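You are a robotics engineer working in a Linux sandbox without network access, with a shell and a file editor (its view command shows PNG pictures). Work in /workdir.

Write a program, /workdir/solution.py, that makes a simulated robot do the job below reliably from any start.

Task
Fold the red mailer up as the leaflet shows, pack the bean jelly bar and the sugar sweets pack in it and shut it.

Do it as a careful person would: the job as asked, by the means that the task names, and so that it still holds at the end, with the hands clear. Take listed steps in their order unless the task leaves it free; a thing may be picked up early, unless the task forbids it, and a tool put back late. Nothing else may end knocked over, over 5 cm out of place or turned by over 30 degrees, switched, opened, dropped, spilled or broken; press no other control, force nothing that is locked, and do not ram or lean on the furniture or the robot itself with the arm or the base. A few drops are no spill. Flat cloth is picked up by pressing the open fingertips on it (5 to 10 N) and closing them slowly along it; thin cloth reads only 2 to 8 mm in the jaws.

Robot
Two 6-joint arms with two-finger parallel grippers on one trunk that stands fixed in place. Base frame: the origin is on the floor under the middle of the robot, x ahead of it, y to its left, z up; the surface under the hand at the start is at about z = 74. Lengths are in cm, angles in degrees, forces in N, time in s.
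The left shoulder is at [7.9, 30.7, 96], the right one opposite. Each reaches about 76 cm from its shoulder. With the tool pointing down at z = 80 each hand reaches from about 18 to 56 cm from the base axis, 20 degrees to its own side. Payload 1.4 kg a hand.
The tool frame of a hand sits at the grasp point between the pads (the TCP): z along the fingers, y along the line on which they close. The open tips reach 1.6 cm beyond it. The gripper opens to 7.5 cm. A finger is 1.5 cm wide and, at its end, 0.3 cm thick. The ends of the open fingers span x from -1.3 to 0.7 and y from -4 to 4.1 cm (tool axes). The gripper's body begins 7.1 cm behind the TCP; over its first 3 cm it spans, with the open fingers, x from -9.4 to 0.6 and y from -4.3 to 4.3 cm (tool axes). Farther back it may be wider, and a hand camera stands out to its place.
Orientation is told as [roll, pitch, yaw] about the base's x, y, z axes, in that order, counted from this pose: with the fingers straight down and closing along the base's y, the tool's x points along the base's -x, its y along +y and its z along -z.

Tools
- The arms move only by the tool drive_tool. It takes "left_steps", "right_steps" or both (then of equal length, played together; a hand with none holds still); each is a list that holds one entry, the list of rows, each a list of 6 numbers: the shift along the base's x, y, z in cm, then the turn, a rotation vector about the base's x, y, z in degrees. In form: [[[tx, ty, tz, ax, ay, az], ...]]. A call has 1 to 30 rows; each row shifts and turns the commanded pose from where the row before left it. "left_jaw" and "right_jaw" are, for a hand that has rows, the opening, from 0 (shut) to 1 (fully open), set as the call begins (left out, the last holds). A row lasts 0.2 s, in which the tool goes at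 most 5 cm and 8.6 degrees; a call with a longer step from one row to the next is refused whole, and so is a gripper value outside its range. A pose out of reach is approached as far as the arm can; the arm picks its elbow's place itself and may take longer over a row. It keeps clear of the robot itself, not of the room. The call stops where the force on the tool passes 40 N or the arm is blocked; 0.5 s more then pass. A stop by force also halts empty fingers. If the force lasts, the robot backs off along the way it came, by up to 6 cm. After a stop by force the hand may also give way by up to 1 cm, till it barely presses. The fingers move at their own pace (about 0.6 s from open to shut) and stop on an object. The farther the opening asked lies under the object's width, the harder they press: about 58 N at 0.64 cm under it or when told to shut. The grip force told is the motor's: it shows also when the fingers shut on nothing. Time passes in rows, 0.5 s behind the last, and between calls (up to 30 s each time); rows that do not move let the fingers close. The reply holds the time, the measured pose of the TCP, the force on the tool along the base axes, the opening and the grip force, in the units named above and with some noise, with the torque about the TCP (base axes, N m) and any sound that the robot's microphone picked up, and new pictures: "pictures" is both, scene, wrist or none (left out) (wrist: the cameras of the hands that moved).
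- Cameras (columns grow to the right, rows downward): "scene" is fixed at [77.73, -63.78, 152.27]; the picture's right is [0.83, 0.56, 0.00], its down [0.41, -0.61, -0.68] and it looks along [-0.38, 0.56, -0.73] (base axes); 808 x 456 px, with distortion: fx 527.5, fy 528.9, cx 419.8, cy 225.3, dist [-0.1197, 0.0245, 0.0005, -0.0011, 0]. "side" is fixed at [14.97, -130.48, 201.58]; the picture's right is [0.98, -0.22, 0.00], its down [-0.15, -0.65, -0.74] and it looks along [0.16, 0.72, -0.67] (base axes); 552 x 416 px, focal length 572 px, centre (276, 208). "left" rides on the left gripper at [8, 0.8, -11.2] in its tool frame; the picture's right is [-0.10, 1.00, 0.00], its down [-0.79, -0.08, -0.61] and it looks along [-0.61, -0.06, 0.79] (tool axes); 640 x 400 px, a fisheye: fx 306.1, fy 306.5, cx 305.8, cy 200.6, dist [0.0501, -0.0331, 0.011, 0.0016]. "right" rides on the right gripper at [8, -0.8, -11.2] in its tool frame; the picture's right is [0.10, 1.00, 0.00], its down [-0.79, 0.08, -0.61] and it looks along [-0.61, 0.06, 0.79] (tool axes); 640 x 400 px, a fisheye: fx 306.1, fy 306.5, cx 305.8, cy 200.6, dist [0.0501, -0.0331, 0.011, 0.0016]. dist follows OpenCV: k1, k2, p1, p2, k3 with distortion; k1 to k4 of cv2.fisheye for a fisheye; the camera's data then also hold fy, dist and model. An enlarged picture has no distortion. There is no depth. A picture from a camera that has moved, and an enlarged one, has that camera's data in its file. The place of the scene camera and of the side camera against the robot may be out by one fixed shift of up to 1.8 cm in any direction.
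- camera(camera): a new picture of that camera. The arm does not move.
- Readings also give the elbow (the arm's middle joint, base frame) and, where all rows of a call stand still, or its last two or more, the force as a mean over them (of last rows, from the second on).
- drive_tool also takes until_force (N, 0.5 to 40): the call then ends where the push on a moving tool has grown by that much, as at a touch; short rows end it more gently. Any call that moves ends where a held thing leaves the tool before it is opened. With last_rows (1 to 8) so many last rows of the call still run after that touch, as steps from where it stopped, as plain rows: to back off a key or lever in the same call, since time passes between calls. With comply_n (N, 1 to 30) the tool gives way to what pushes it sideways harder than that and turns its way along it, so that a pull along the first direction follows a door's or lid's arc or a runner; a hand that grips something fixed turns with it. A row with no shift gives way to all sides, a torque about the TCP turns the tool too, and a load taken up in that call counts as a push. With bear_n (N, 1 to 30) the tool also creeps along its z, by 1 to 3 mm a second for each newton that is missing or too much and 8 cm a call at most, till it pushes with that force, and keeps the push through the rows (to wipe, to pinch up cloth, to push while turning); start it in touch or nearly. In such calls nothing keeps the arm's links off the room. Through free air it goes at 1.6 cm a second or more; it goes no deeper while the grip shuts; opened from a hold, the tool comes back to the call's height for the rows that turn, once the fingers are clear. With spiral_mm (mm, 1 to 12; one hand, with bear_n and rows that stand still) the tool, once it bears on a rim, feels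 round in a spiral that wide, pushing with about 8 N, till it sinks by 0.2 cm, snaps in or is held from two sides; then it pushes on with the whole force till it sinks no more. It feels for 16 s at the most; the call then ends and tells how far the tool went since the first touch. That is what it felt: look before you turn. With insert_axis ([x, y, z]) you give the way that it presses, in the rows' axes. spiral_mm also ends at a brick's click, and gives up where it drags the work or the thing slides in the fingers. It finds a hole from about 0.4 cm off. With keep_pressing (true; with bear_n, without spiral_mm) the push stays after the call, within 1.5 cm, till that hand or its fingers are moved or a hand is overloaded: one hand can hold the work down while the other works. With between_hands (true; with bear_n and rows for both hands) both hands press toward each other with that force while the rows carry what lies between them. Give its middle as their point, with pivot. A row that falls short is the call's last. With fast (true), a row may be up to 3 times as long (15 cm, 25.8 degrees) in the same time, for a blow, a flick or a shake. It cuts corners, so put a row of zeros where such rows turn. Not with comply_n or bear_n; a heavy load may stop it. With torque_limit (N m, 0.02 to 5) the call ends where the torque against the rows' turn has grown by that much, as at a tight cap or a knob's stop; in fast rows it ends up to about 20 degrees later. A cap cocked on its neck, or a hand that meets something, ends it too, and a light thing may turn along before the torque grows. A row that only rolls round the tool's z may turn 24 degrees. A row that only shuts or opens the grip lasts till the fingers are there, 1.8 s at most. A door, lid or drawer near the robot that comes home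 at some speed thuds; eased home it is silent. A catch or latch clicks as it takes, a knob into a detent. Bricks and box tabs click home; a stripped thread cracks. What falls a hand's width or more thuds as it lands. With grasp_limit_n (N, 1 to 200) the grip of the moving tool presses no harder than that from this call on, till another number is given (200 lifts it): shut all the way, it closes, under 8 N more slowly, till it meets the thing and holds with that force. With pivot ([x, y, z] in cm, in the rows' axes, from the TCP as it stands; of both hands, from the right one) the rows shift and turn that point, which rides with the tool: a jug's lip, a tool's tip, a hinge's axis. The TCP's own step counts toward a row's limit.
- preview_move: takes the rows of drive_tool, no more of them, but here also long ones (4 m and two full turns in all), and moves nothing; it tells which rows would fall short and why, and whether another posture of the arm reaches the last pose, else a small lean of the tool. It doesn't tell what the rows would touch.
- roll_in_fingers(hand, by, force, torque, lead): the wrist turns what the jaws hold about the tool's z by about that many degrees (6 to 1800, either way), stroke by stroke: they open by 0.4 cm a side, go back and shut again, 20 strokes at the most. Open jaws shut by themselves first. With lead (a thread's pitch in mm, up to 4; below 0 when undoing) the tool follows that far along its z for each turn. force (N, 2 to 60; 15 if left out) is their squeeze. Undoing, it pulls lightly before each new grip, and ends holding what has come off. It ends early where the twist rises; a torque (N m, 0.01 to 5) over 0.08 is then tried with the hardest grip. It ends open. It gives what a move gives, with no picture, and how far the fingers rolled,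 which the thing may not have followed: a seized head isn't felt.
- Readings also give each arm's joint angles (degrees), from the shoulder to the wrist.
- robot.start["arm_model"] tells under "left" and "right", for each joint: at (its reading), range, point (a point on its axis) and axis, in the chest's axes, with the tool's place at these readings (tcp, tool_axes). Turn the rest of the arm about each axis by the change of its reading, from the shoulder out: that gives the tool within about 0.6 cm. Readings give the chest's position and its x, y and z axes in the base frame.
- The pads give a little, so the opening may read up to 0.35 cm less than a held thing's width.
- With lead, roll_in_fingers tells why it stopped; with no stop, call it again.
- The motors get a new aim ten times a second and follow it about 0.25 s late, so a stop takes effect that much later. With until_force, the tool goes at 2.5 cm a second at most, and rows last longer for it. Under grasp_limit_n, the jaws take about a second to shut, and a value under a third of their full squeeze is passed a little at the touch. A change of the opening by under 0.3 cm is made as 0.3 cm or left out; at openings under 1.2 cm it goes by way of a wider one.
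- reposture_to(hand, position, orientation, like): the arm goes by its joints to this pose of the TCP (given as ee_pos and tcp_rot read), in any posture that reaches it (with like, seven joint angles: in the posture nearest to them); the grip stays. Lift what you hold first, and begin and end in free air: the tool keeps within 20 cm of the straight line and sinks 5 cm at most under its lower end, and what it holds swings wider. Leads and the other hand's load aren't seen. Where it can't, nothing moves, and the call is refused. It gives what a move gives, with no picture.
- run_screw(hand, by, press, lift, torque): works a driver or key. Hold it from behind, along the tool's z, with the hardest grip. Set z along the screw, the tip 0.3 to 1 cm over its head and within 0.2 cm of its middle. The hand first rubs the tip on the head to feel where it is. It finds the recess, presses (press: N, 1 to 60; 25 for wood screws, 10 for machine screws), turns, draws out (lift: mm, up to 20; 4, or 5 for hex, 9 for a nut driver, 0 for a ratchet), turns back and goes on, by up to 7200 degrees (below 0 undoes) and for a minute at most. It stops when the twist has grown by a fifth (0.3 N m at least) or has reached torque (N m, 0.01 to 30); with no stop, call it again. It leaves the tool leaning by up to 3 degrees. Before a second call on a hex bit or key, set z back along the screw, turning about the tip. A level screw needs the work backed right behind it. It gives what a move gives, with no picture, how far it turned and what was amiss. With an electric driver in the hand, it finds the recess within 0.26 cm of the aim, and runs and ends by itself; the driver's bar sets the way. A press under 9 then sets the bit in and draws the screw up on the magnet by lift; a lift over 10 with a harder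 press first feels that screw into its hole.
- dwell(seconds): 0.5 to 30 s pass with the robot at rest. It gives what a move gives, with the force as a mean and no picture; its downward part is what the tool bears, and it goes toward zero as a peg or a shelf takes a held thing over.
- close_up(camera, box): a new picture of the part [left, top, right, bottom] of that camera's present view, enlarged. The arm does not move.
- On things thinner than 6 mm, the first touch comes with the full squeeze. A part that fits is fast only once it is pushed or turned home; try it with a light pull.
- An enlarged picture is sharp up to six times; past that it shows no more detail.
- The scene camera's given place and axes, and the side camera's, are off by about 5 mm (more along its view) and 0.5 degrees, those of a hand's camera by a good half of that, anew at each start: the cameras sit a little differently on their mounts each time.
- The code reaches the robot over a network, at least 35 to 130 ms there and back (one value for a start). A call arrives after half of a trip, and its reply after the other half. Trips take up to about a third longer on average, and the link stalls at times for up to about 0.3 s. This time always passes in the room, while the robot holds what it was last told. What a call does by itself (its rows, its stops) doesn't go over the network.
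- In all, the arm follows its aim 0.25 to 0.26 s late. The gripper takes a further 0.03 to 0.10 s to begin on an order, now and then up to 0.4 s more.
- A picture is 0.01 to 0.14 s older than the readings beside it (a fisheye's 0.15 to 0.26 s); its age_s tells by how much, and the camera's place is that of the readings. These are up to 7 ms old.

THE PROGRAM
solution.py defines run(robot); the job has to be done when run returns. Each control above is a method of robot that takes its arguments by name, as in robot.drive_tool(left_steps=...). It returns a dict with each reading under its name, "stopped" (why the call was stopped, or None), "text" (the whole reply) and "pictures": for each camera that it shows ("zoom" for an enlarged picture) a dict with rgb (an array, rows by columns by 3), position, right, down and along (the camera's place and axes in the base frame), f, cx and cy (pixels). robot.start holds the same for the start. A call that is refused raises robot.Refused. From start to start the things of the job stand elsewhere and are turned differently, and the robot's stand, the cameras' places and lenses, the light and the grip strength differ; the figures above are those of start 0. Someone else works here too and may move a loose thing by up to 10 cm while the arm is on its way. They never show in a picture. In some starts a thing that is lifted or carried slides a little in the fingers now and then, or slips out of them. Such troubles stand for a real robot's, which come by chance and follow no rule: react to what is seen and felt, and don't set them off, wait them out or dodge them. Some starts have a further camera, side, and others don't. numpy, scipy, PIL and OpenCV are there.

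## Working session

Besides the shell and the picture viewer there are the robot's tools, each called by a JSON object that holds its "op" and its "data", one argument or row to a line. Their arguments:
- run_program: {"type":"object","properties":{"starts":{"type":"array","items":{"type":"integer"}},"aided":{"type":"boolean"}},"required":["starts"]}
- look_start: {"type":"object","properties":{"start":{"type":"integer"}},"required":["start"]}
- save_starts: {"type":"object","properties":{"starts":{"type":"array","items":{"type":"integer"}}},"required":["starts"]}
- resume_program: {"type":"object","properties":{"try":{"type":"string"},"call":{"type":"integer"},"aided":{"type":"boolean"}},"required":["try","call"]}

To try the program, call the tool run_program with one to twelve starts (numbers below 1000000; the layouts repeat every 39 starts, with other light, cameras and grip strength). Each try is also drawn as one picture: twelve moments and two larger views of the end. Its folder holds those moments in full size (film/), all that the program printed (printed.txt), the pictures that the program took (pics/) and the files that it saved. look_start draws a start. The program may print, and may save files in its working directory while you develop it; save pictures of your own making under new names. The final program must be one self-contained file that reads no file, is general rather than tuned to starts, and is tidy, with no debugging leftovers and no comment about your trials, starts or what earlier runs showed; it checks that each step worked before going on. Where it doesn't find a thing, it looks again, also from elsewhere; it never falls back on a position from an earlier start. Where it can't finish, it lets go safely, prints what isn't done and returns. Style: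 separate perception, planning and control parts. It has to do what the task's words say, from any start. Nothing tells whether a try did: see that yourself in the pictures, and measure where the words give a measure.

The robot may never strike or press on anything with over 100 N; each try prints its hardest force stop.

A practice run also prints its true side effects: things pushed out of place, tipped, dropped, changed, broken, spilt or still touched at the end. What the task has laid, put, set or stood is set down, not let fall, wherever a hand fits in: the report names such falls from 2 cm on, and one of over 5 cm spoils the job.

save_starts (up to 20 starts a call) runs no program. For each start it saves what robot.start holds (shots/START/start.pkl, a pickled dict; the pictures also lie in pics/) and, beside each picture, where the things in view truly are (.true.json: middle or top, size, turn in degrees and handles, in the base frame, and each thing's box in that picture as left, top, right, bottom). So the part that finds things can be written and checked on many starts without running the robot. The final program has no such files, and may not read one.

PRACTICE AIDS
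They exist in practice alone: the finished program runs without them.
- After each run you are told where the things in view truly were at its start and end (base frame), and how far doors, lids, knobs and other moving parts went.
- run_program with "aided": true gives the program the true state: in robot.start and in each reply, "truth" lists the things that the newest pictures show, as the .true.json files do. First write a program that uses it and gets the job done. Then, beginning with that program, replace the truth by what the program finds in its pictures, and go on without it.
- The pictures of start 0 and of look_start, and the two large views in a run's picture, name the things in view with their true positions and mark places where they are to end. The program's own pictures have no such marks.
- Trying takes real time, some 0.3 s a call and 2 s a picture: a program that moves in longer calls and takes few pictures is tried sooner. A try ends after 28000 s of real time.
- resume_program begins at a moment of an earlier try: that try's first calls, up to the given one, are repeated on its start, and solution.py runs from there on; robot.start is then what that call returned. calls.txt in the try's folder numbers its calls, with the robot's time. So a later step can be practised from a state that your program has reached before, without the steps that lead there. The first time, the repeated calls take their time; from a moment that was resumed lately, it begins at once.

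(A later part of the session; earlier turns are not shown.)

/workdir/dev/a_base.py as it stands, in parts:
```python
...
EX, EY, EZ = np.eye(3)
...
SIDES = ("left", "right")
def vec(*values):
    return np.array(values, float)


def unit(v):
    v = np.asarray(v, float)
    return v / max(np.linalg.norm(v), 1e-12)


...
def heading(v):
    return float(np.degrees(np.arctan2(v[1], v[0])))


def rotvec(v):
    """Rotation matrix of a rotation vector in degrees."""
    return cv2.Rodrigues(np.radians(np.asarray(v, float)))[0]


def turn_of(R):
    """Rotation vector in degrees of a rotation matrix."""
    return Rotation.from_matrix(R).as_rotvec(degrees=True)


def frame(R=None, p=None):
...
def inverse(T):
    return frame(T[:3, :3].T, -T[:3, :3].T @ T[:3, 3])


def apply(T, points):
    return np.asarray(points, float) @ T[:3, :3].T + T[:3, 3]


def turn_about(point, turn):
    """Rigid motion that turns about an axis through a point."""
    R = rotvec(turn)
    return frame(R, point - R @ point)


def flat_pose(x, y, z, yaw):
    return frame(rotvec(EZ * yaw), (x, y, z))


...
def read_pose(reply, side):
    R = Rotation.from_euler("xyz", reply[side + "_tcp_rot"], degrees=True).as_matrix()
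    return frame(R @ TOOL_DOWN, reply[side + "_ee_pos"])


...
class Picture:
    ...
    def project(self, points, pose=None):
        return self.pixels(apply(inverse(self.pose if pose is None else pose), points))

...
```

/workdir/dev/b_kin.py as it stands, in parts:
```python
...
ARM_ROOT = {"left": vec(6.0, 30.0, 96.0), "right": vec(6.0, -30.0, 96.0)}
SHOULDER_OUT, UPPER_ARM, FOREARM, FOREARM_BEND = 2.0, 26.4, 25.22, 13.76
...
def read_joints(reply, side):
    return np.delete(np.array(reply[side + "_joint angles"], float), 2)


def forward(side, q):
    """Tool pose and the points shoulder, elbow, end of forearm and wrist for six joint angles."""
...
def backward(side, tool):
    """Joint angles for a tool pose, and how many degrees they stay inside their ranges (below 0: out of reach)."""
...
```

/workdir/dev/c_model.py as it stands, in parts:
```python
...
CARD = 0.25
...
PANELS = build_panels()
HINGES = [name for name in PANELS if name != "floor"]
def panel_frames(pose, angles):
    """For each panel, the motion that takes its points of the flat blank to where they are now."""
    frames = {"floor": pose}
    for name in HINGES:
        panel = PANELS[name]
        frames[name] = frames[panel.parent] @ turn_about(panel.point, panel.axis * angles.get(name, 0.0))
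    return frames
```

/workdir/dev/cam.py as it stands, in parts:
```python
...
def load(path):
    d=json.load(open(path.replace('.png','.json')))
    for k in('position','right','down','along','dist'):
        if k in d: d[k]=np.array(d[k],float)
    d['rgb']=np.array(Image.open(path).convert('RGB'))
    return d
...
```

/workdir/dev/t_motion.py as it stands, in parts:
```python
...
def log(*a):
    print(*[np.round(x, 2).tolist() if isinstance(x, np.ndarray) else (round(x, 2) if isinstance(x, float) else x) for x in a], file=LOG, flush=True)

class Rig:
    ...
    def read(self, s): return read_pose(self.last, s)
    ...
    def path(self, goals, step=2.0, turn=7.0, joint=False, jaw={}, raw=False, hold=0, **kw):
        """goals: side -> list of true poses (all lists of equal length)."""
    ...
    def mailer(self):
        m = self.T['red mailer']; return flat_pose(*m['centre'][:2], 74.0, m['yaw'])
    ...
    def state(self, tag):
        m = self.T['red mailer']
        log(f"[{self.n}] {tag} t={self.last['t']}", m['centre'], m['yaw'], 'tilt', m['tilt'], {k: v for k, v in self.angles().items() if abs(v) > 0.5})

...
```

```bash
cd /workdir/dev; cat > d_shape.py <<'E'


# ----------------------------------------------------------------------------
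# Shapes for keeping clear: the arms as balls (x, y, z, radius), the card as flat panels
# ----------------------------------------------------------------------------
FINGER_BALLS = np.array([
    [0.0, 0.15, 1.1, 0.55], [-0.1, 0.25, 0.0, 0.65], [-1.3, 0.25, -0.2, 0.6], [-0.1, 0.45, -1.5, 0.7],
    [-1.4, 0.45, -1.6, 0.7], [-2.7, 0.45, -1.7, 0.7], [-0.3, 0.7, -3.2, 0.9], [-2.2, 0.7, -3.3, 0.9],
    [-4.0, 0.7, -3.4, 0.9], [-0.6, 1.1, -5.2, 1.2], [-3.0, 1.1, -5.2, 1.2], [-5.5, 1.1, -5.2, 1.2],
    [-8.2, 1.1, -6.2, 1.2]])
BODY_BALLS = np.array(
    [[x, y, -8.0, 1.5] for x in (-0.8, -3.2, -5.6, -8.0) for y in (-2.9, 0.0, 2.9)]
    + [[-4.4, 0.0, z, 3.1] for z in (-11.0, -14.0, -17.0, -19.0)]
    + [[x, 0.0, -12.0, 1.4] for x in (0.0, 2.0, 4.0, 6.0)] + [[8.6, 0.0, -12.0, 2.4]])
FINGERS = slice(0, 2 * len(FINGER_BALLS))
HAND = slice(0, 2 * len(FINGER_BALLS) + len(BODY_BALLS))
BEAM = vec(-12.0, -42.0, 83.0), vec(12.5, 42.0, 89.5)
MAST = np.array([[0.0, 0.0, z, 3.5] for z in range(90, 135, 3)])


def robot_balls(side, tool, gap):
    """The balls of a hand and its arm: fingers, gripper, wrist, forearm, upper arm."""
    fingers = np.vstack([(FINGER_BALLS + [0, gap / 2, 0, 0]) * [1, s, 1, 1] for s in (1, -1)])
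    hand = np.vstack([fingers, BODY_BALLS])
    hand[:, :3] = apply(tool, hand[:, :3])
    shoulder, elbow, knuckle, wrist = forward(side, backward(side, tool)[0])[1]
    motor = unit(np.cross(np.cross(EZ, wrist - ARM_ROOT[side]), knuckle - wrist))
    arm = [[*(wrist + motor * d), 3.4] for d in (3.0, 6.0)] + [[*(knuckle + motor * 4.0), 4.0]]
    for a, b, count, radius in ((wrist, knuckle, 2, 3.6), (knuckle, elbow, 7, 4.2), (elbow, shoulder, 6, 4.8)):
        arm += [[*(a + (b - a) * k / count), radius] for k in range(count)]
    return np.vstack([hand, arm])


def ball_gap(a, b):
    d = np.linalg.norm(a[:, None, :3] - b[None, :, :3], axis=2)
    return float(np.min(d - a[:, None, 3] - b[None, :, 3]))


def box_gap(balls, low, high):
    outside = np.maximum(np.maximum(low - balls[:, :3], balls[:, :3] - high), 0.0)
    return float(np.min(np.linalg.norm(outside, axis=1) - balls[:, 3]))


def trunk_gap(balls):
    """Room between a hand with its wrist and the robot's own beam and mast."""
    near = balls[:HAND.stop + 6]
    return min(box_gap(near, *BEAM), ball_gap(near, MAST))


def panel_borders(outline):
    """Half planes (nx, ny, offset) that bound a panel."""
    hull = cv2.convexHull(outline.astype(np.float32)).reshape(-1, 2).astype(float)
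    along = np.roll(hull, -1, 0) - hull
    normals = np.column_stack([along[:, 1], -along[:, 0]]) / np.linalg.norm(along, axis=1)[:, None]
    normals *= np.sign(np.sum(normals * (hull - hull.mean(0)), axis=1))[:, None]
    return np.column_stack([normals, np.sum(normals * hull, axis=1)])


BORDERS = {name: panel_borders(panel.outline) for name, panel in PANELS.items()}


def beyond_panel(name, flat):
    """How far points of the blank's plane lie outside a panel (below 0: inside)."""
    border = BORDERS[name]
    return np.max(flat[..., :2] @ border[:, :2].T - border[:, 2], axis=-1)


def card_gap(balls, frames, names):
    least = np.inf
    for name in names:
        local = apply(inverse(frames[name]), balls[:, :3])
        d = np.hypot(np.maximum(beyond_panel(name, local), 0.0), local[:, 2] - CARD / 2)
        least = min(least, float(np.min(d - balls[:, 3])) - CARD / 2)
    return least


def cast_on_card(eye, rays, frames):
    """For each ray the number of the first panel that it meets (-1: none) and the distance."""
    first, reach = np.full(len(rays), -1), np.full(len(rays), np.inf)
    for k, name in enumerate(PANELS):
        back = inverse(frames[name])
        origin, local = apply(back, eye), rays @ back[:3, :3].T
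        t = (CARD / 2 - origin[2]) / np.where(np.abs(local[:, 2]) < 1e-6, 1e-6, local[:, 2])
        hit = (t > 0) & (t < reach) & (beyond_panel(name, origin + local * t[:, None]) < 0)
        first[hit], reach[hit] = k, t[hit]
    return first, reach


def hidden_by_robot(eye, rays, reach, balls, margin):
    """Which rays pass through an arm, the mast or the beam before they have gone their reach."""
    balls = np.vstack([balls, MAST])
    towards = balls[:, :3] - eye
    t = rays @ towards.T
    miss = np.sum(towards ** 2, axis=1) - t ** 2
    hidden = np.any((miss < (balls[:, 3] + margin) ** 2) & (t > 0) & (t < reach[:, None] + balls[:, 3]), axis=1)
    steps = np.where(np.abs(rays) < 1e-9, 1e-9, rays)
    a, b = (BEAM[0] - margin - eye) / steps, (BEAM[1] + margin - eye) / steps
    enter, leave = np.minimum(a, b).max(1), np.maximum(a, b).min(1)
    return hidden | ((enter < leave) & (enter > 0) & (enter < reach))
E
cat > e_track.py <<'E'


# ----------------------------------------------------------------------------
# Perception: one estimate holds the errors of the arms and cameras and the
# state of the mailer, and is fitted to the card's edges in the pictures
# ----------------------------------------------------------------------------
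ARM_DOUBT = np.r_[[4.0] * 6, [1.5] * 3, [0.6] * 2, [0.3] * 3, [0.25] * 3]
FIXED_DOUBT = np.r_[[0.5] * 3, [1.0] * 3]
TUNE_AT = {"left": slice(0, 17), "right": slice(17, 34), "scene": slice(34, 40), "side": slice(40, 46)}
TUNES = 46
STATES = TUNES + 6 + len(HINGES)
HINGE_AT = {name: TUNES + 6 + k for k, name in enumerate(HINGES)}
SHAKE = np.r_[[0.12] * 3, [0.06] * 3]
NAMES = list(PANELS)


def lineage(name):
    return [] if name == "floor" else lineage(PANELS[name].parent) + [name]


def edge_marks(spacing=0.6):
    """Points along the cut edges and creases: panel number, place, outward normal."""
    marks = []
    for k, panel in enumerate(PANELS.values()):
        for a, b in zip(panel.outline, np.roll(panel.outline, -1, 0)):
            count = max(1, int(round(np.linalg.norm(b - a) / spacing)))
            t = unit(b - a)
            marks += [[k, *(a + (b - a) * (i + 0.5) / count), t[1], -t[0]] for i in range(count)]
    marks = np.array(marks)
    level = np.zeros((len(marks), 1))
    return marks[:, 0].astype(int), np.hstack([marks[:, 1:3], level + CARD / 2]), np.hstack([marks[:, 3:], level])


MARK_PANEL, MARK_POINT, MARK_NORMAL = edge_marks()
CARRIED_BY = np.array([[hinge in lineage(name) for hinge in HINGES] for name in NAMES])


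def sample(image, pixels):
    """Values of an image at a two-dimensional array of pixels."""
    pixels = pixels.astype(np.float32)
    return cv2.remap(image, pixels[..., 0], pixels[..., 1], cv2.INTER_LINEAR, borderMode=cv2.BORDER_REPLICATE)


class View(Picture):
    """A picture with the readings of its moment and the measures that edges are found in."""

    def __init__(self, camera, data, reply):
        super().__init__(data)
        self.camera = camera
        self.joints = {side: read_joints(reply, side) for side in SIDES}
        self.gaps = {side: reply[side + "_finger_gap"] for side in SIDES}
        if camera in SIDES:
            self.mount = inverse(read_pose(reply, camera)) @ self.pose
        smooth = cv2.GaussianBlur(self.rgb.astype(np.float32), (0, 0), 0.7)
        red, green = smooth[..., 0], smooth[..., 1]
        self.redness = (red - green) / (red + green + 12.0)
        self.shade = np.log(smooth + 8.0)


class Estimate:
    def __init__(self):
        self.tune = np.zeros(TUNES)
        self.pose = np.eye(4)
        self.angles = dict.fromkeys(HINGES, 0.0)
        self.cov = np.diag(np.r_[ARM_DOUBT, ARM_DOUBT, FIXED_DOUBT, FIXED_DOUBT, np.full(STATES - TUNES, 0.01)] ** 2)

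    # -- the arms and cameras as they truly stand
    def footing(self, side, tune):
        t = tune[TUNE_AT[side]]
        return frame(None, t[6:9]) @ turn_about(vec(35.0, 0.0, 74.0), vec(t[9], t[10], 0.0))

    def tool(self, side, joints, tune=None):
        tune = self.tune if tune is None else tune
        return self.footing(side, tune) @ forward(side, joints + tune[TUNE_AT[side]][:6])[0]

    def joints_for(self, side, tool):
        """The joint readings at which the tool truly has this pose, and their slack."""
        q, slack = backward(side, inverse(self.footing(side, self.tune)) @ tool)
        q = q - self.tune[TUNE_AT[side]][:6]
        return q, min(slack, backward(side, forward(side, q)[0])[1], q[2] - FOREARM_BEND - 10.0)

    def eye(self, view, tune=None):
        tune = self.tune if tune is None else tune
        t = tune[TUNE_AT[view.camera]][-6:]
        given = view.mount if view.camera in SIDES else view.pose
        pose = frame(rotvec(t[:3]) @ given[:3, :3], given[:3, 3] + t[3:])
        return self.tool(view.camera, view.joints[view.camera], tune) @ pose if view.camera in SIDES else pose

    def screening_balls(self, view):
        balls = []
        for side in SIDES:
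            own = robot_balls(side, self.tool(side, view.joints[side]), view.gaps[side])
            balls.append(own[:HAND.stop - 5] if side == view.camera else own)
        return np.vstack(balls)

    # -- the mailer
    def frames(self, **changes):
        return panel_frames(self.pose, {**self.angles, **changes})

    def loosen(self, shift=0.0, yaw=0.0, lift=0.0, **hinges):
        """Admit that the mailer may have moved by so much since it was last seen."""
        extra = np.zeros(STATES)
        extra[TUNES:TUNES + 6] = shift, shift, lift, 4.0 * lift, 4.0 * lift, yaw
        for name, doubt in hinges.items():
            extra[HINGE_AT[name]] = doubt
        self.cov = self.cov + np.diag(extra ** 2)

    def moved(self, step):
        """Pose and hinge angles after a step of the state."""
        pose = frame(rotvec(step[TUNES + 3:TUNES + 6]) @ self.pose[:3, :3], self.pose[:3, 3] + step[TUNES:TUNES + 3])
        return pose, {name: angle + step[HINGE_AT[name]] for name, angle in self.angles.items()}

    def eye_twists(self, view, tune):
        """Turn (radians) and shift of a camera for a unit of each of its errors."""
        eye = self.eye(view, tune)
        twists = np.zeros((6, TUNES))
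        for k in range(TUNES)[TUNE_AT[view.camera]]:
            D = (self.eye(view, tune + 0.01 * np.eye(TUNES)[k]) @ inverse(eye) - np.eye(4)) / 0.01
            twists[:, k] = D[2, 1], D[0, 2], D[1, 0], *D[:3, 3]
        return twists

    def fit(self, views, rounds=9):
        """Fit the state to the card's edges in some views; returns for each (edges expected, edges matched)."""
        size = STATES + 6 * len(views)
        prior = np.zeros((size, size))
        prior[:STATES, :STATES] = np.linalg.inv(self.cov)
        prior[STATES:, STATES:] = np.diag(np.tile(SHAKE, len(views)) ** -2.0)
        spread = np.linalg.inv(prior)
        twists = [self.eye_twists(view, self.tune) for view in views]
        screens = [self.screening_balls(view) for view in views]
        x = np.zeros(size)
        for turn in range(rounds):
            pose, angles = self.moved(x)
            frames = panel_frames(pose, angles)
            rows, offsets, widths, owners = [], [], [], []
            for k, view in enumerate(views):
                own = slice(STATES + 6 * k, STATES + 6 * k + 6)
                eye = self.eye(view, self.tune + x[:TUNES])
                eye = frame(rotvec(x[own][:3]) @ eye[:3, :3], eye[:3, 3] + x[own][3:])
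                edges = Edges(view, eye, frames, screens[k])
                J = np.zeros((len(edges.points), size))
                J[:, :TUNES] = -edges.wrench @ twists[k]
                J[:, TUNES:STATES] = edges.mailer_slopes(frames)
                J[:, own] = -edges.slopes_about(eye[:3, 3])
                doubt = np.sqrt(np.sum((J @ spread) * J, axis=1))
                width = np.clip(2.5 * doubt, 3.0, 60.0) * 0.62 ** turn + 2.5
                rows.append(J), widths.append(width), offsets.append(edges.search(width))
                owners.append(np.full(len(J), k))
            J, offset, width, owner = (np.concatenate(part) for part in (rows, offsets, widths, owners))
            found = np.isfinite(offset)
            offset = np.nan_to_num(offset)
            step = np.zeros(size)
            for _ in range(6):
                weight = found / (1 + ((offset - J @ step) / (0.3 * width)) ** 2) ** 2 / (0.4 * width) ** 2
                information = prior + J.T @ (J * weight[:, None])
                step = np.linalg.solve(information, J.T @ (weight * offset) - prior @ x)
            x += step
        matched = found & (np.abs(offset - J @ step) < 1.3)
        self.pose, self.angles = self.moved(x)
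        self.tune = self.tune + x[:TUNES]
        self.cov = np.linalg.inv(information)[:STATES, :STATES]
        return [(int(np.sum(owner == k)), int(np.sum(matched & (owner == k)))) for k in range(len(views))]


class Edges:
    """The card's edges that a camera should see, for one state of the mailer."""

    def __init__(self, view, eye, frames, screens):
        self.view = view
        stack = np.array([frames[name] for name in NAMES])[MARK_PANEL]
        middle = np.einsum("nij,nj->ni", stack[:, :3, :3], MARK_POINT) + stack[:, :3, 3]
        outward = np.einsum("nij,nj->ni", stack[:, :3, :3], MARK_NORMAL)
        face, origin = stack[:, :3, 2], eye[:3, 3]
        reach = np.linalg.norm(middle - origin, axis=1)
        rays = (middle - origin) / reach[:, None]
        across = np.cross(rays, np.cross(outward, face))
        across /= np.linalg.norm(across, axis=1)[:, None] + 1e-9
        across *= np.sign(np.sum(across * outward, axis=1))[:, None]
        points = middle + face * (CARD / 2 * np.sign(np.sum(across * face, axis=1)))[:, None]
        pixels = view.project(points, eye)
        keep = ((pixels > 5).all(1) & (pixels < [view.width - 6, view.height - 6]).all(1)
                & (rays @ eye[:3, 2] > 0.3))
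        keep[keep] = ~hidden_by_robot(origin, rays[keep], reach[keep], screens, 0.3)
        index = np.flatnonzero(keep)
        probe = np.maximum(4.0 * reach[index] / view.focal[0], 0.45)[:, None] * across[index]
        inner = middle[index] - 0.1 * outward[index] - origin
        outer = points[index] + probe - origin
        both = np.vstack([inner, outer])
        first, depth = cast_on_card(origin, both / np.linalg.norm(both, axis=1)[:, None], frames)
        seen = first[:len(index)] == MARK_PANEL[index]
        index = index[seen & (first[len(index):] < 0)]
        self.panel, self.points, self.pixels = MARK_PANEL[index], points[index], pixels[index]
        slope = np.stack([view.project(self.points + 0.01 * axis, eye) - self.pixels for axis in np.eye(3)], 2) / 0.01
        along = np.einsum("nij,nj->ni", slope, np.cross(outward, face)[index])
        normal = np.column_stack([along[:, 1], -along[:, 0]]) / (np.linalg.norm(along, axis=1)[:, None] + 1e-9)
        self.normal = normal * np.sign(np.einsum("ni,nij,nj->n", normal, slope, across[index]))[:, None]
        push = np.einsum("ni,nij->nj", self.normal, slope)
        self.wrench = np.hstack([np.cross(self.points, push), push])

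    def slopes_about(self, centre):
        """Pixels that each edge moves for a degree about each axis through a point, and for a cm along it."""
        push = self.wrench[:, 3:]
        return np.hstack([np.radians(np.cross(self.points - centre, push)), push])

    def mailer_slopes(self, frames):
        whole = self.slopes_about(frames["floor"][:3, 3])
        columns = [whole[:, 3:], whole[:, :3]]
        for k, name in enumerate(HINGES):
            axis, point = frames[name][:3, :3] @ PANELS[name].axis, apply(frames[name], PANELS[name].point)
            turn = np.radians(self.wrench @ np.r_[axis, np.cross(point, axis)])
            columns.append((turn * CARRIED_BY[self.panel, k])[:, None])
        return np.hstack(columns)

    def search(self, width):
        """How far along its normal each edge lies in the picture (nan: not found)."""
        if not len(width):
            return np.zeros(0)
        half = np.ceil(width.max()) + 3.0
        s = np.arange(-half, half + 0.1, 0.5)
        lines = self.pixels[:, None] + s[None, :, None] * self.normal[:, None]
        red, shade = sample(self.view.redness, lines), sample(self.view.shade, lines)
        inside, outside = red[:, :-12], red[:, 12:]
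        brighter = shade[:, 12:, 1] - shade[:, :-12, 1]
        likely = (inside > 0.25) & (inside - outside > 0.17) & (brighter > 0.1)
        steep = shade[:, 7:-5, 1] - shade[:, 5:-7, 1] + red[:, 5:-7] - red[:, 7:-5]
        s = s[6:-6]
        score = steep * likely * np.exp(-0.5 * (s / width[:, None]) ** 2) * (np.abs(s) <= width[:, None])
        best = np.clip(score.argmax(1), 1, len(s) - 2)
        rows = np.arange(len(best))
        a, b, c = (steep[rows, best + k] for k in (-1, 0, 1))
        fine = np.clip(0.25 * (a - c) / np.minimum(a - 2 * b + c, -1e-6), -0.25, 0.25)
        return np.where(score.max(1) > 0.03, s[best] + fine, np.nan)
E
cat > lib.py <<'E'
import glob,json,pickle,sys,time
sys.path.insert(0,'/workdir/dev')
from PIL import Image
import os
for _f in ['a_base','b_kin','c_model','d_shape','e_track']: exec(compile(open(f'/workdir/dev/{_f}.py').read(),_f,'exec'))
np.set_printoptions(suppress=True,linewidth=200,precision=2)
def truth_of(s):
    T={}
    for f in glob.glob(f'/workdir/shots/{s}/pics/*.true.json'):
        for t in json.load(open(f))['things']: T[t['name']]=t
    return T
def draw(view,est,scale=1.5,marks=True):
    im=cv2.resize(view.rgb,None,fx=scale,fy=scale,interpolation=cv2.INTER_CUBIC)
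    e=Edges(view,est.eye(view),est.frames(),est.screening_balls(view));o=e.search(np.full(len(e.points),3.0))
    for u,d in zip(e.pixels,o):
        cv2.circle(im,tuple(np.round(((u+.5)*scale-.5)*16).astype(int)),20,(0,255,0) if abs(d)<1.3 else (0,120,255),-1,cv2.LINE_AA,4)
    return im
def sheet(ims,cols,w=None,name='/workdir/tmp/a.png'):
    w=w or ims[0].shape[1]; ims=[cv2.resize(i,(w,int(i.shape[0]*w/i.shape[1])),interpolation=cv2.INTER_AREA) for i in ims];h=max(i.shape[0] for i in ims)
    M=np.zeros((h*((len(ims)+cols-1)//cols),w*cols,3),np.uint8)
    for k,i in enumerate(ims): M[(k//cols)*h:(k//cols)*h+i.shape[0],(k%cols)*w:(k%cols+1)*w]=i
    Image.fromarray(M).save(name)
E
cat > ../tmp/t2.py <<'E'
exec(open('/workdir/dev/lib.py').read())
for run,M in(('runs/005_start12',flat_pose(43.72,-1.0,74,-86.5)),('runs/005_start8',flat_pose(41.25,-12.3,74,-102.3))):
    data,start=pickle.load(open('/workdir/'+run+'/data.pkl','rb'))
    est=Estimate();est.pose=M;est.loosen(.5,.5)
    t=time.time()
    V=[View(c,start['pictures'][c],start) for c in('scene','side')]
    print(est.fit(V),est.pose[:3,3],heading(est.pose[:,0]),time.time()-t)
    ims=[draw(v,est) for v in V]
    for k in range(22):
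      out=[]
      for s,r,cmd in (data[k],data[22+k]):
        v=View(s,r['pictures'][s],r);a=est.tool(s,v.joints[s]);n=est.fit([v]);b=est.tool(s,v.joints[s])
        out+=[n[0],(b-a)[:3,3],round(np.linalg.norm(turn_of(b[:3,:3]@a[:3,:3].T)),2)]
        if k in(0,5): ims.append(draw(v,est))
      if k<12 or k>18: print(k,*out)
    print(est.pose[:3,3],heading(est.pose[:,0]),time.time()-t)
    for c in TUNE_AT: print(c,est.tune[TUNE_AT[c]])
sheet(ims,2,700)
E
python3 ../tmp/t2.py; python3 -c "
import pickle
for s in range(0,39,6):
    d=pickle.load(open(f'/workdir/shots/{s}/start.pkl','rb'));print(d['chest position'],d['chest axes'][0],d['left_ee_pos'],d['right_ee_pos'])"
```

```text
[(309, 308), (214, 207)] [43.8  -1.12 74.  ] -86.37436671397349 0.16247057914733887
0 (167, 152) [-0.05  1.29 -1.06] 5.16 (177, 166) [ 0.34 -0.12  0.16] 2.8
1 (170, 95) [ 0.45 -0.41  0.26] 0.72 (157, 154) [ 0.14  0.05 -0.46] 0.96
2 (180, 172) [-0.39  0.46 -0.23] 1.0 (171, 147) [0.23 0.33 0.42] 0.34
3 (212, 196) [ 0.11 -0.07 -0.35] 0.1 (142, 140) [ 0.03  0.28 -0.01] 0.16
4 (233, 231) [ 0.14 -0.2   0.12] 0.19 (186, 183) [-0.08  0.07  0.06] 0.21
5 (181, 179) [-0.07  0.05 -0.18] 0.04 (173, 167) [ 0.06 -0.06 -0.15] 0.06
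6 (154, 154) [-0.04  0.05 -0.06] 0.06 (165, 161) [-0.01  0.01  0.01] 0.03
7 (185, 22) [-0.01  0.02 -0.02] 0.03 (144, 134) [-0.01 -0.03 -0.  ] 0.11
8 (172, 123) [ 0.2  -0.04  0.51] 0.26 (217, 210) [ 0.01 -0.03 -0.  ] 0.03
9 (163, 162) [ 0.04  0.   -0.02] 0.04 (172, 169) [-0.04 -0.02  0.05] 0.04
10 (113, 113) [-0.04  0.06 -0.02] 0.14 (148, 147) [ 0.01 -0.01 -0.  ] 0.01
11 (171, 137) [ 0.04 -0.01  0.07] 0.04 (91, 86) [ 0.02 -0.02 -0.  ] 0.03
19 (166, 161) [ 0.02 -0.    0.02] 0.0 (199, 194) [-0.01 -0.    0.  ] 0.01
20 (170, 167) [ 0.   -0.01 -0.  ] 0.01 (187, 176) [ 0. -0. -0.] 0.01
21 (172, 155) [-0.01  0.    0.  ] 0.03 (139, 135) [ 0.01 -0.01  0.02] 0.01
[43.57 -1.14 74.  ] -86.35371536034826 2.709662675857544
left [-0.2  -1.04  2.12  4.15 -1.57 -1.54  2.5   0.04 -0.77  0.29 -0.73 -0.2  -0.13  0.02 -0.12 -0.03 -0.16]
right [-0.04  0.91  0.26 -0.36  0.39 -3.28  0.33  0.18  0.35 -0.05 -1.4   0.04 -0.21 -0.07  0.38  0.07  0.05]
scene [-0.11  0.11 -0.19  0.28 -0.28 -0.54]
side [ 0.1   0.18 -0.14 -0.95  0.76  0.66]
[(315, 309), (253, 251)] [ 41.09 -12.22  74.  ] -102.10057596965487 0.14038801193237305
0 (163, 147) [0.29 1.2  0.1 ] 2.71 (124, 117) [-1.05  1.5   0.35] 5.4
1 (237, 231) [ 0.02 -0.28 -0.03] 0.32 (150, 146) [ 0.08 -0.29  1.22] 3.64
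2 (191, 165) [-0.51  0.03 -0.32] 0.34 (131, 130) [ 0.03  0.07 -0.3 ] 0.26
3 (242, 208) [ 0.04  0.   -0.09] 0.19 (111, 110) [0.14 0.16 0.14] 0.09
4 (180, 177) [ 0.08  0.   -0.06] 0.06 (174, 147) [-0.05  0.02  0.07] 0.22
5 (175, 165) [-0.01 -0.02 -0.02] 0.07 (142, 138) [-0.02  0.02 -0.04] 0.03
6 (181, 169) [ 0.04  0.01 -0.03] 0.06 (150, 140) [-0.05  0.02 -0.16] 0.1
7 (155, 152) [ 0.03 -0.02 -0.09] 0.06 (183, 160) [ 0.15 -0.02  0.02] 0.17
8 (199, 180) [-0.04  0.01 -0.09] 0.11 (191, 189) [-0.02  0.07 -0.06] 0.12
9 (200, 189) [-0.02  0.01  0.1 ] 0.04 (219, 212) [ 0.01  0.03 -0.03] 0.08
10 (169, 166) [-0.   -0.01 -0.02] 0.03 (138, 135) [0.02 0.   0.  ] 0.04
11 (196, 176) [ 0.01 -0.02 -0.03] 0.05 (166, 152) [-0.01 -0.   -0.01] 0.02
19 (143, 142) [ 0.01  0.03 -0.01] 0.07 (163, 161) [0.01 0.01 0.01] 0.03
20 (206, 186) [-0. -0.  0.] 0.0 (184, 181) [-0.01  0.02  0.01] 0.01
21 (163, 158) [-0.   -0.    0.01] 0.01 (96, 91) [ 0.03 -0.01 -0.06] 0.03
[ 41.17 -12.26  74.  ] -102.03863435118497 2.770423650741577
left [ 0.05  0.34  0.63  2.04 -0.19  0.64  1.08  0.3  -0.1   0.57 -0.49 -0.11 -0.1  -0.03  0.36  0.16 -0.41]
right [ 0.17  0.01 -0.08 -4.56  0.   -5.6  -2.07  0.14 -0.14 -0.69  0.1  -0.35 -0.03 -0.05  0.34  0.02 -0.67]
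scene [-0.02 -0.09 -0.32  0.24 -0.03 -0.43]
side [-0.26  0.18  0.13  0.53 -0.34  0.21]
[-0.0, 0.02, 95.99] [1.0, -0.0004, 0.0] [29.34, 40.81, 95.23] [21.83, -50.88, 97.4]
[0.02, -0.01, 96.01] [1.0, -0.0004, 0.0] [27.04, 58.02, 95.48] [29.17, -41.31, 97.45]
[-0.0, 0.02, 96.0] [1.0, -0.0004, 0.0] [35.77, 16.83, 95.32] [30.77, -12.86, 95.3]
[-0.0, -0.0, 96.0] [1.0, -0.0004, 0.0] [37.48, 26.02, 95.22] [28.53, -42.97, 101.3]
[0.0, -0.0, 95.98] [1.0, -0.0004, 0.0] [29.56, 40.59, 99.24] [21.2, -50.97, 101.53]
[0.0, 0.02, 96.0] [1.0, -0.0004, 0.0] [26.29, 46.72, 95.18] [31.15, -11.77, 95.28]
[-0.01, 0.01, 96.0] [1.0, -0.0004, 0.0] [26.63, 5.65, 98.57] [35.1, -17.85, 95.22]
```

View /workdir/tmp/a.png

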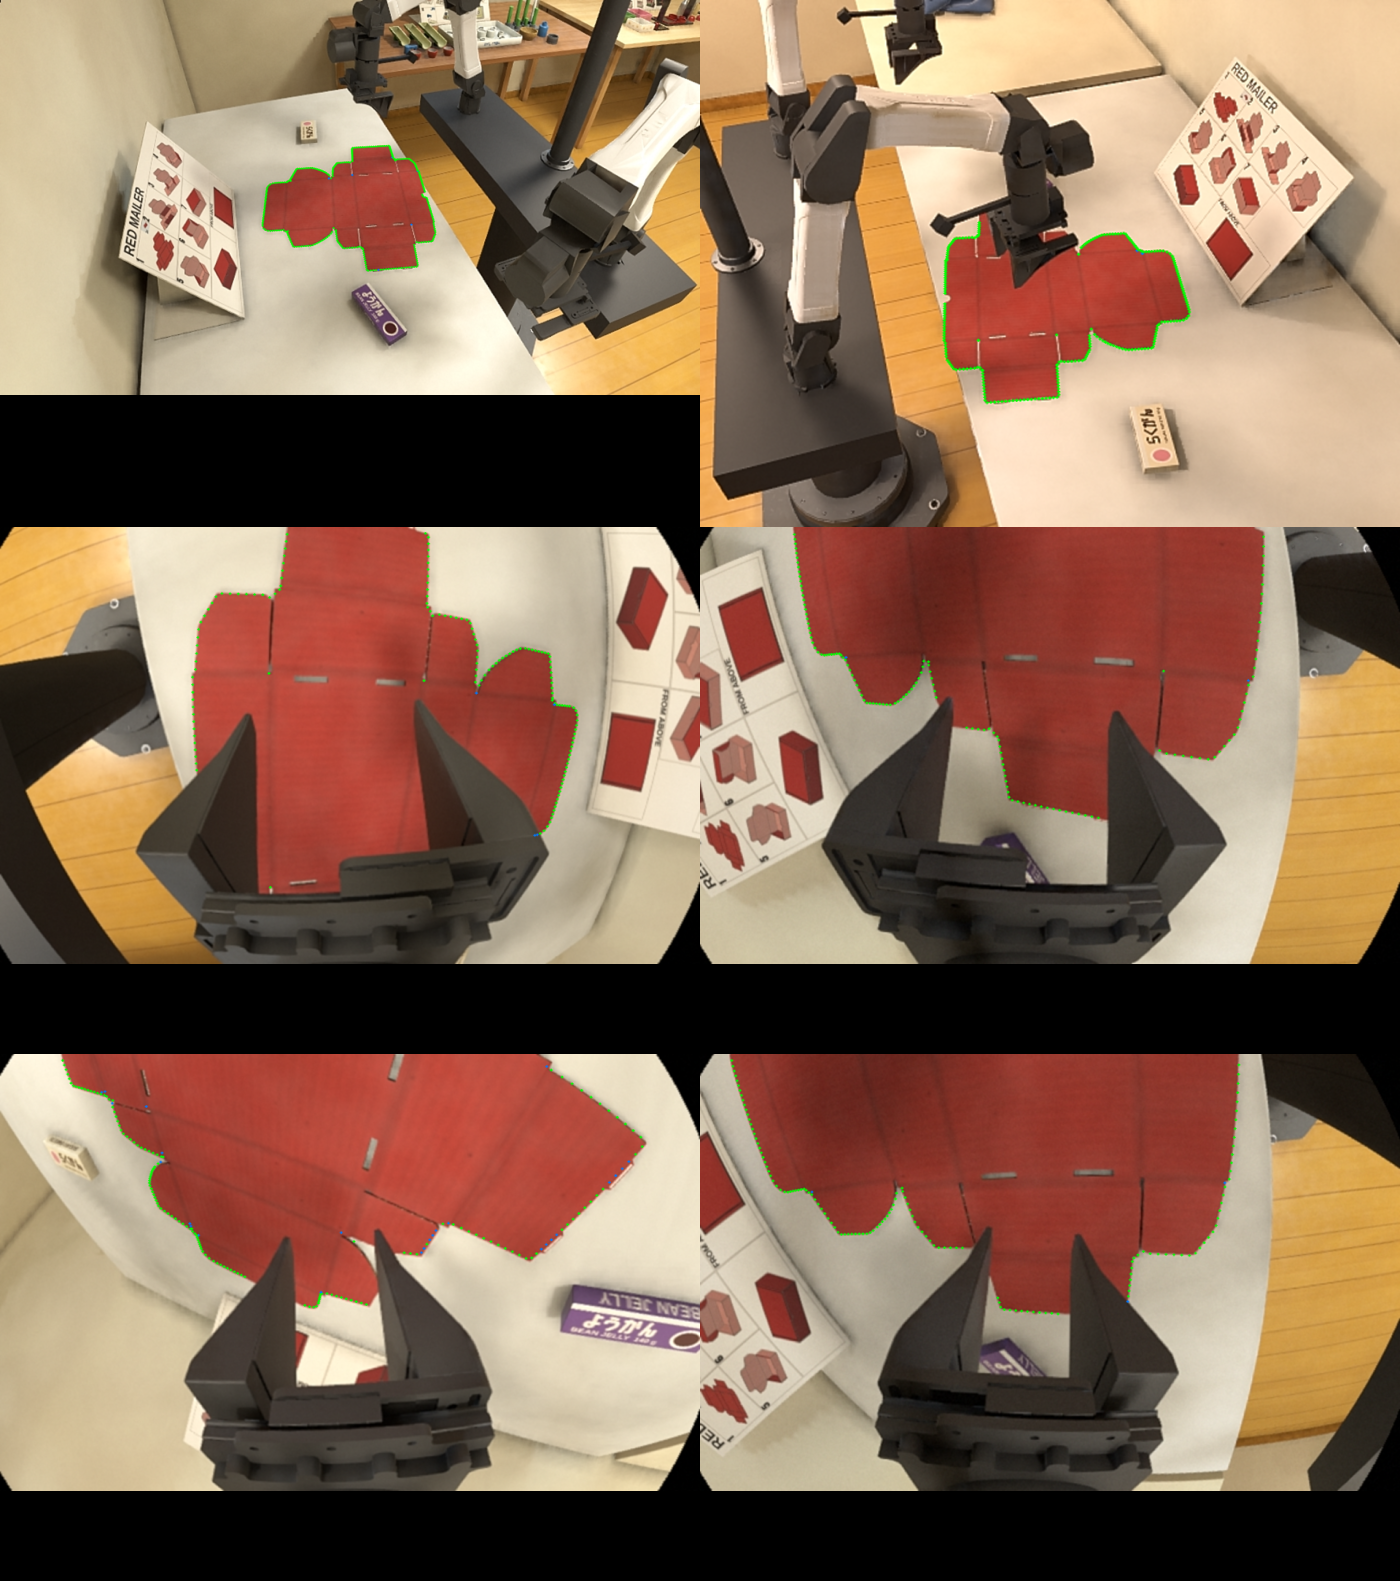

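```bash
cd /workdir; cat > tmp/t3.py <<'E'
exec(open('/workdir/dev/lib.py').read())
import copy
from scipy.optimize import least_squares
OUT={}
for run,M in(('runs/005_start12',flat_pose(43.72,-1.0,74,-86.35)),('runs/005_start8',flat_pose(41.25,-12.3,74,-102.1))):
    data,start=pickle.load(open('/workdir/'+run+'/data.pkl','rb'))
    for s,r,cmd in data:
        est=Estimate();est.pose=M;v=View(s,r['pictures'][s],r)
        n=est.fit([v],12);c=est.cov.copy();est.cov=Estimate().cov;n=est.fit([v],12)
        OUT.setdefault((run,s),[]).append((v.joints[s],v.mount,est.eye(v),n[0],backward(s,cmd)[0],r['pictures'][s].get('age_s')))
pickle.dump(OUT,open('tmp/obs.pkl','wb'))
print([[o[3][1]*100//o[3][0] for o in O] for O in OUT.values()])
E
python3 tmp/t3.py; cat > tmp/t4.py <<'E'
exec(open('/workdir/dev/lib.py').read())
from scipy.optimize import least_squares
OUT=pickle.load(open('tmp/obs.pkl','rb'))
def gravity(s,q):
    def U(q):
        T,P=forward(s,q); return 1.2*(P[0,2]+P[1,2])/2+1.0*(P[1,2]+P[2,2])/2+0.45*P[2,2]+0.4*P[3,2]+0.6*apply(T,[-4,0,-11])[2]
    return np.array([(U(q+e)-U(q-e))/2*57.3*0.0981 for e in np.eye(6)])
for (run,s),O in OUT.items():
    O=[o for o in O if o[3][1]>.8*o[3][0]];G=[gravity(s,o[0]) for o in O]
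    base=[5]*6+[.3]*3+[.25]*3+[.6,.6,.01,2,2,2]
    for name,sig in dict(base=base+[1e-4]*24,grav=base+[.5]*6+[1e-4]*18,back=base+[1e-4]*6+[1]*6+[1e-4]*12,gb=base+[.5]*6+[1]*6+[1e-4]*12,dirn=base+[1e-4]*12+[.5]*6+[1e-4]*6,scale=base+[1e-4]*18+[2]*6,all=base+[.5]*6+[1]*6+[.5]*6+[2]*6).items():
        def res(x,full=False):
            out=[]
            for (q,mount,C,n,qc,age),g in zip(O,G):
                T=forward(s,q+x[:6]-x[18:24]*g-x[24:30]*np.tanh(g/.05)+x[30:36]*np.tanh((qc-q)/.2)+x[36:42]*(q-[0,40,90,40,90,0])/100)[0]@frame(rotvec(x[6:9]),x[9:12])
                T=frame(None,x[15:18])@turn_about(vec(35,0,74),x[12:15])@T
                Tm=C@inverse(mount)
                out.append(np.r_[(T[:3,3]-Tm[:3,3]),turn_of(T[:3,:3]@Tm[:3,:3].T)])
            out=np.array(out)
            if full: return out
            return np.r_[(out/[.07,.07,.07,.2,.2,.2]).ravel(),x/sig]
        f=least_squares(res,np.zeros(42),x_scale=np.array(sig));print(run[-7:],s,name,len(O),'rms',np.sqrt((res(f.x,True)**2).mean(0)).round(2),'max',np.abs(res(f.x,True)).max(0))
        if name in('all',): print('     ',*[f.x[i:i+6].round(2) for i in range(0,42,6)])
E
python3 tmp/t4.py
```

```text
[[92, 98, 94, 92, 98, 98, 97, 95, 92, 99, 100, 93, 95, 98, 90, 94, 98, 95, 93, 97, 97, 89], [94, 100, 90, 98, 98, 98, 98, 98, 98, 97, 98, 97, 94, 99, 94, 95, 97, 97, 95, 97, 96, 97], [98, 96, 94, 85, 98, 93, 95, 98, 89, 93, 97, 89, 92, 97, 95, 95, 95, 97, 96, 99, 91, 98], [98, 96, 99, 96, 89, 98, 92, 93, 98, 96, 98, 92, 94, 98, 98, 94, 98, 94, 97, 98, 97, 95]]
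start12 left base 22 rms [0.14 0.11 0.15 0.25 0.37 0.2 ] max [0.4  0.2  0.53 0.87 1.64 0.35]
start12 left grav 22 rms [0.13 0.09 0.15 0.21 0.37 0.2 ] max [0.38 0.18 0.54 0.86 1.61 0.36]
start12 left back 22 rms [0.13 0.1  0.15 0.23 0.37 0.17] max [0.42 0.21 0.53 0.89 1.66 0.31]
start12 left gb 22 rms [0.13 0.08 0.15 0.21 0.37 0.18] max [0.39 0.18 0.53 0.87 1.61 0.33]
start12 left dirn 22 rms [0.11 0.1  0.15 0.21 0.31 0.12] max [0.31 0.25 0.42 0.62 1.28 0.25]
start12 left scale 22 rms [0.12 0.08 0.15 0.22 0.35 0.16] max [0.41 0.18 0.52 0.81 1.51 0.3 ]
start12 left all 22 rms [0.1  0.07 0.14 0.18 0.29 0.13] max [0.28 0.18 0.36 0.56 1.09 0.28]
      [-0.03 -3.96 -0.03  5.73 -1.64 -1.56] [-0.29 -0.12  0.01 -0.11 -0.05  0.12] [ 0.32 -0.77 -0.    2.22  0.49 -1.02] [ 0.    0.38 -0.06  0.2  -0.03 -0.01] [-0.   -0.16 -0.    0.06  0.12 -0.47] [-0.12  0.06  0.07 -0.13 -0.04 -0.11] [-0.59 -3.68 -0.12 -0.88  0.24 -0.08]
start12 right base 22 rms [0.06 0.15 0.08 0.2  0.14 0.18] max [0.15 0.29 0.2  0.42 0.42 0.38]
start12 right grav 22 rms [0.07 0.11 0.05 0.19 0.13 0.17] max [0.16 0.21 0.16 0.44 0.27 0.32]
start12 right back 22 rms [0.06 0.13 0.06 0.16 0.13 0.17] max [0.15 0.28 0.18 0.4  0.32 0.33]
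start12 right gb 22 rms [0.06 0.11 0.05 0.19 0.13 0.17] max [0.17 0.22 0.14 0.48 0.28 0.38]
start12 right dirn 22 rms [0.07 0.11 0.06 0.18 0.15 0.15] max [0.16 0.22 0.17 0.35 0.4  0.44]
start12 right scale 22 rms [0.07 0.1  0.05 0.13 0.14 0.15] max [0.19 0.24 0.12 0.38 0.28 0.3 ]
start12 right all 22 rms [0.05 0.08 0.03 0.13 0.15 0.14] max [0.14 0.18 0.09 0.36 0.36 0.39]
      [ 0.37  1.21 -1.1   0.18  0.48 -3.16] [ 0.01 -0.26 -0.02  0.33  0.08  0.22] [ 0.11 -1.47  0.    0.47  0.22  0.52] [ 0.   -0.01  0.18 -0.09 -0.08 -0.  ] [-0.    0.05 -0.04  0.14  0.28 -0.15] [-0.17 -0.06 -0.03 -0.   -0.01 -0.05] [-0.54  1.    0.38 -0.42  0.29  0.06]
_start8 left base 22 rms [0.09 0.09 0.07 0.13 0.14 0.18] max [0.23 0.24 0.18 0.29 0.23 0.32]
_start8 left grav 22 rms [0.07 0.08 0.07 0.13 0.1  0.17] max [0.12 0.22 0.16 0.37 0.25 0.32]
_start8 left back 22 rms [0.08 0.09 0.07 0.11 0.12 0.16] max [0.2  0.23 0.18 0.22 0.29 0.3 ]
_start8 left gb 22 rms [0.07 0.08 0.07 0.11 0.1  0.15] max [0.13 0.21 0.16 0.31 0.2  0.28]
_start8 left dirn 22 rms [0.06 0.06 0.06 0.13 0.13 0.11] max [0.18 0.16 0.15 0.25 0.26 0.36]
_start8 left scale 22 rms [0.07 0.08 0.07 0.11 0.1  0.15] max [0.12 0.18 0.16 0.25 0.22 0.25]
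_start8 left all 22 rms [0.04 0.05 0.06 0.11 0.08 0.09] max [0.08 0.12 0.14 0.24 0.17 0.22]
      [ 0.1  -1.57  0.63  3.37 -0.26  0.57] [-0.14 -0.11 -0.02  0.27  0.17 -0.29] [ 0.42 -0.65 -0.    1.3   0.14 -0.73] [ 0.    0.11 -0.08  0.17 -0.01  0.  ] [-0.   -0.06  0.03  0.1   0.09  0.02] [-0.21 -0.06 -0.04  0.01  0.01 -0.05] [-0.32  0.16  0.06 -0.6  -0.13 -0.07]
_start8 right base 22 rms [0.08 0.12 0.07 0.16 0.16 0.17] max [0.21 0.25 0.17 0.38 0.52 0.28]
_start8 right grav 22 rms [0.08 0.11 0.06 0.11 0.16 0.17] max [0.2  0.22 0.17 0.32 0.46 0.33]
_start8 right back 22 rms [0.07 0.11 0.06 0.14 0.16 0.15] max [0.19 0.22 0.16 0.32 0.38 0.29]
_start8 right gb 22 rms [0.07 0.1  0.06 0.11 0.15 0.15] max [0.18 0.22 0.16 0.26 0.31 0.28]
_start8 right dirn 22 rms [0.07 0.11 0.05 0.14 0.15 0.11] max [0.18 0.25 0.15 0.34 0.48 0.27]
_start8 right scale 22 rms [0.07 0.1  0.04 0.12 0.18 0.16] max [0.15 0.24 0.1  0.34 0.55 0.32]
_start8 right all 22 rms [0.06 0.09 0.04 0.11 0.14 0.11] max [0.15 0.23 0.1  0.28 0.28 0.24]
      [ 0.38 -0.1   0.02 -4.32  0.2  -5.54] [-0.44 -0.15 -0.03  0.32  0.08 -0.71] [-0.38 -0.24 -0.   -1.84  0.21  0.09] [ 0.    0.07 -0.08  0.53 -0.03  0.  ] [ 0.   -0.    0.    0.09  0.21  0.33] [-0.12 -0.08  0.07  0.11 -0.04 -0.03] [-0.44 -0.2  -0.    0.4  -0.01  0.07]
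```

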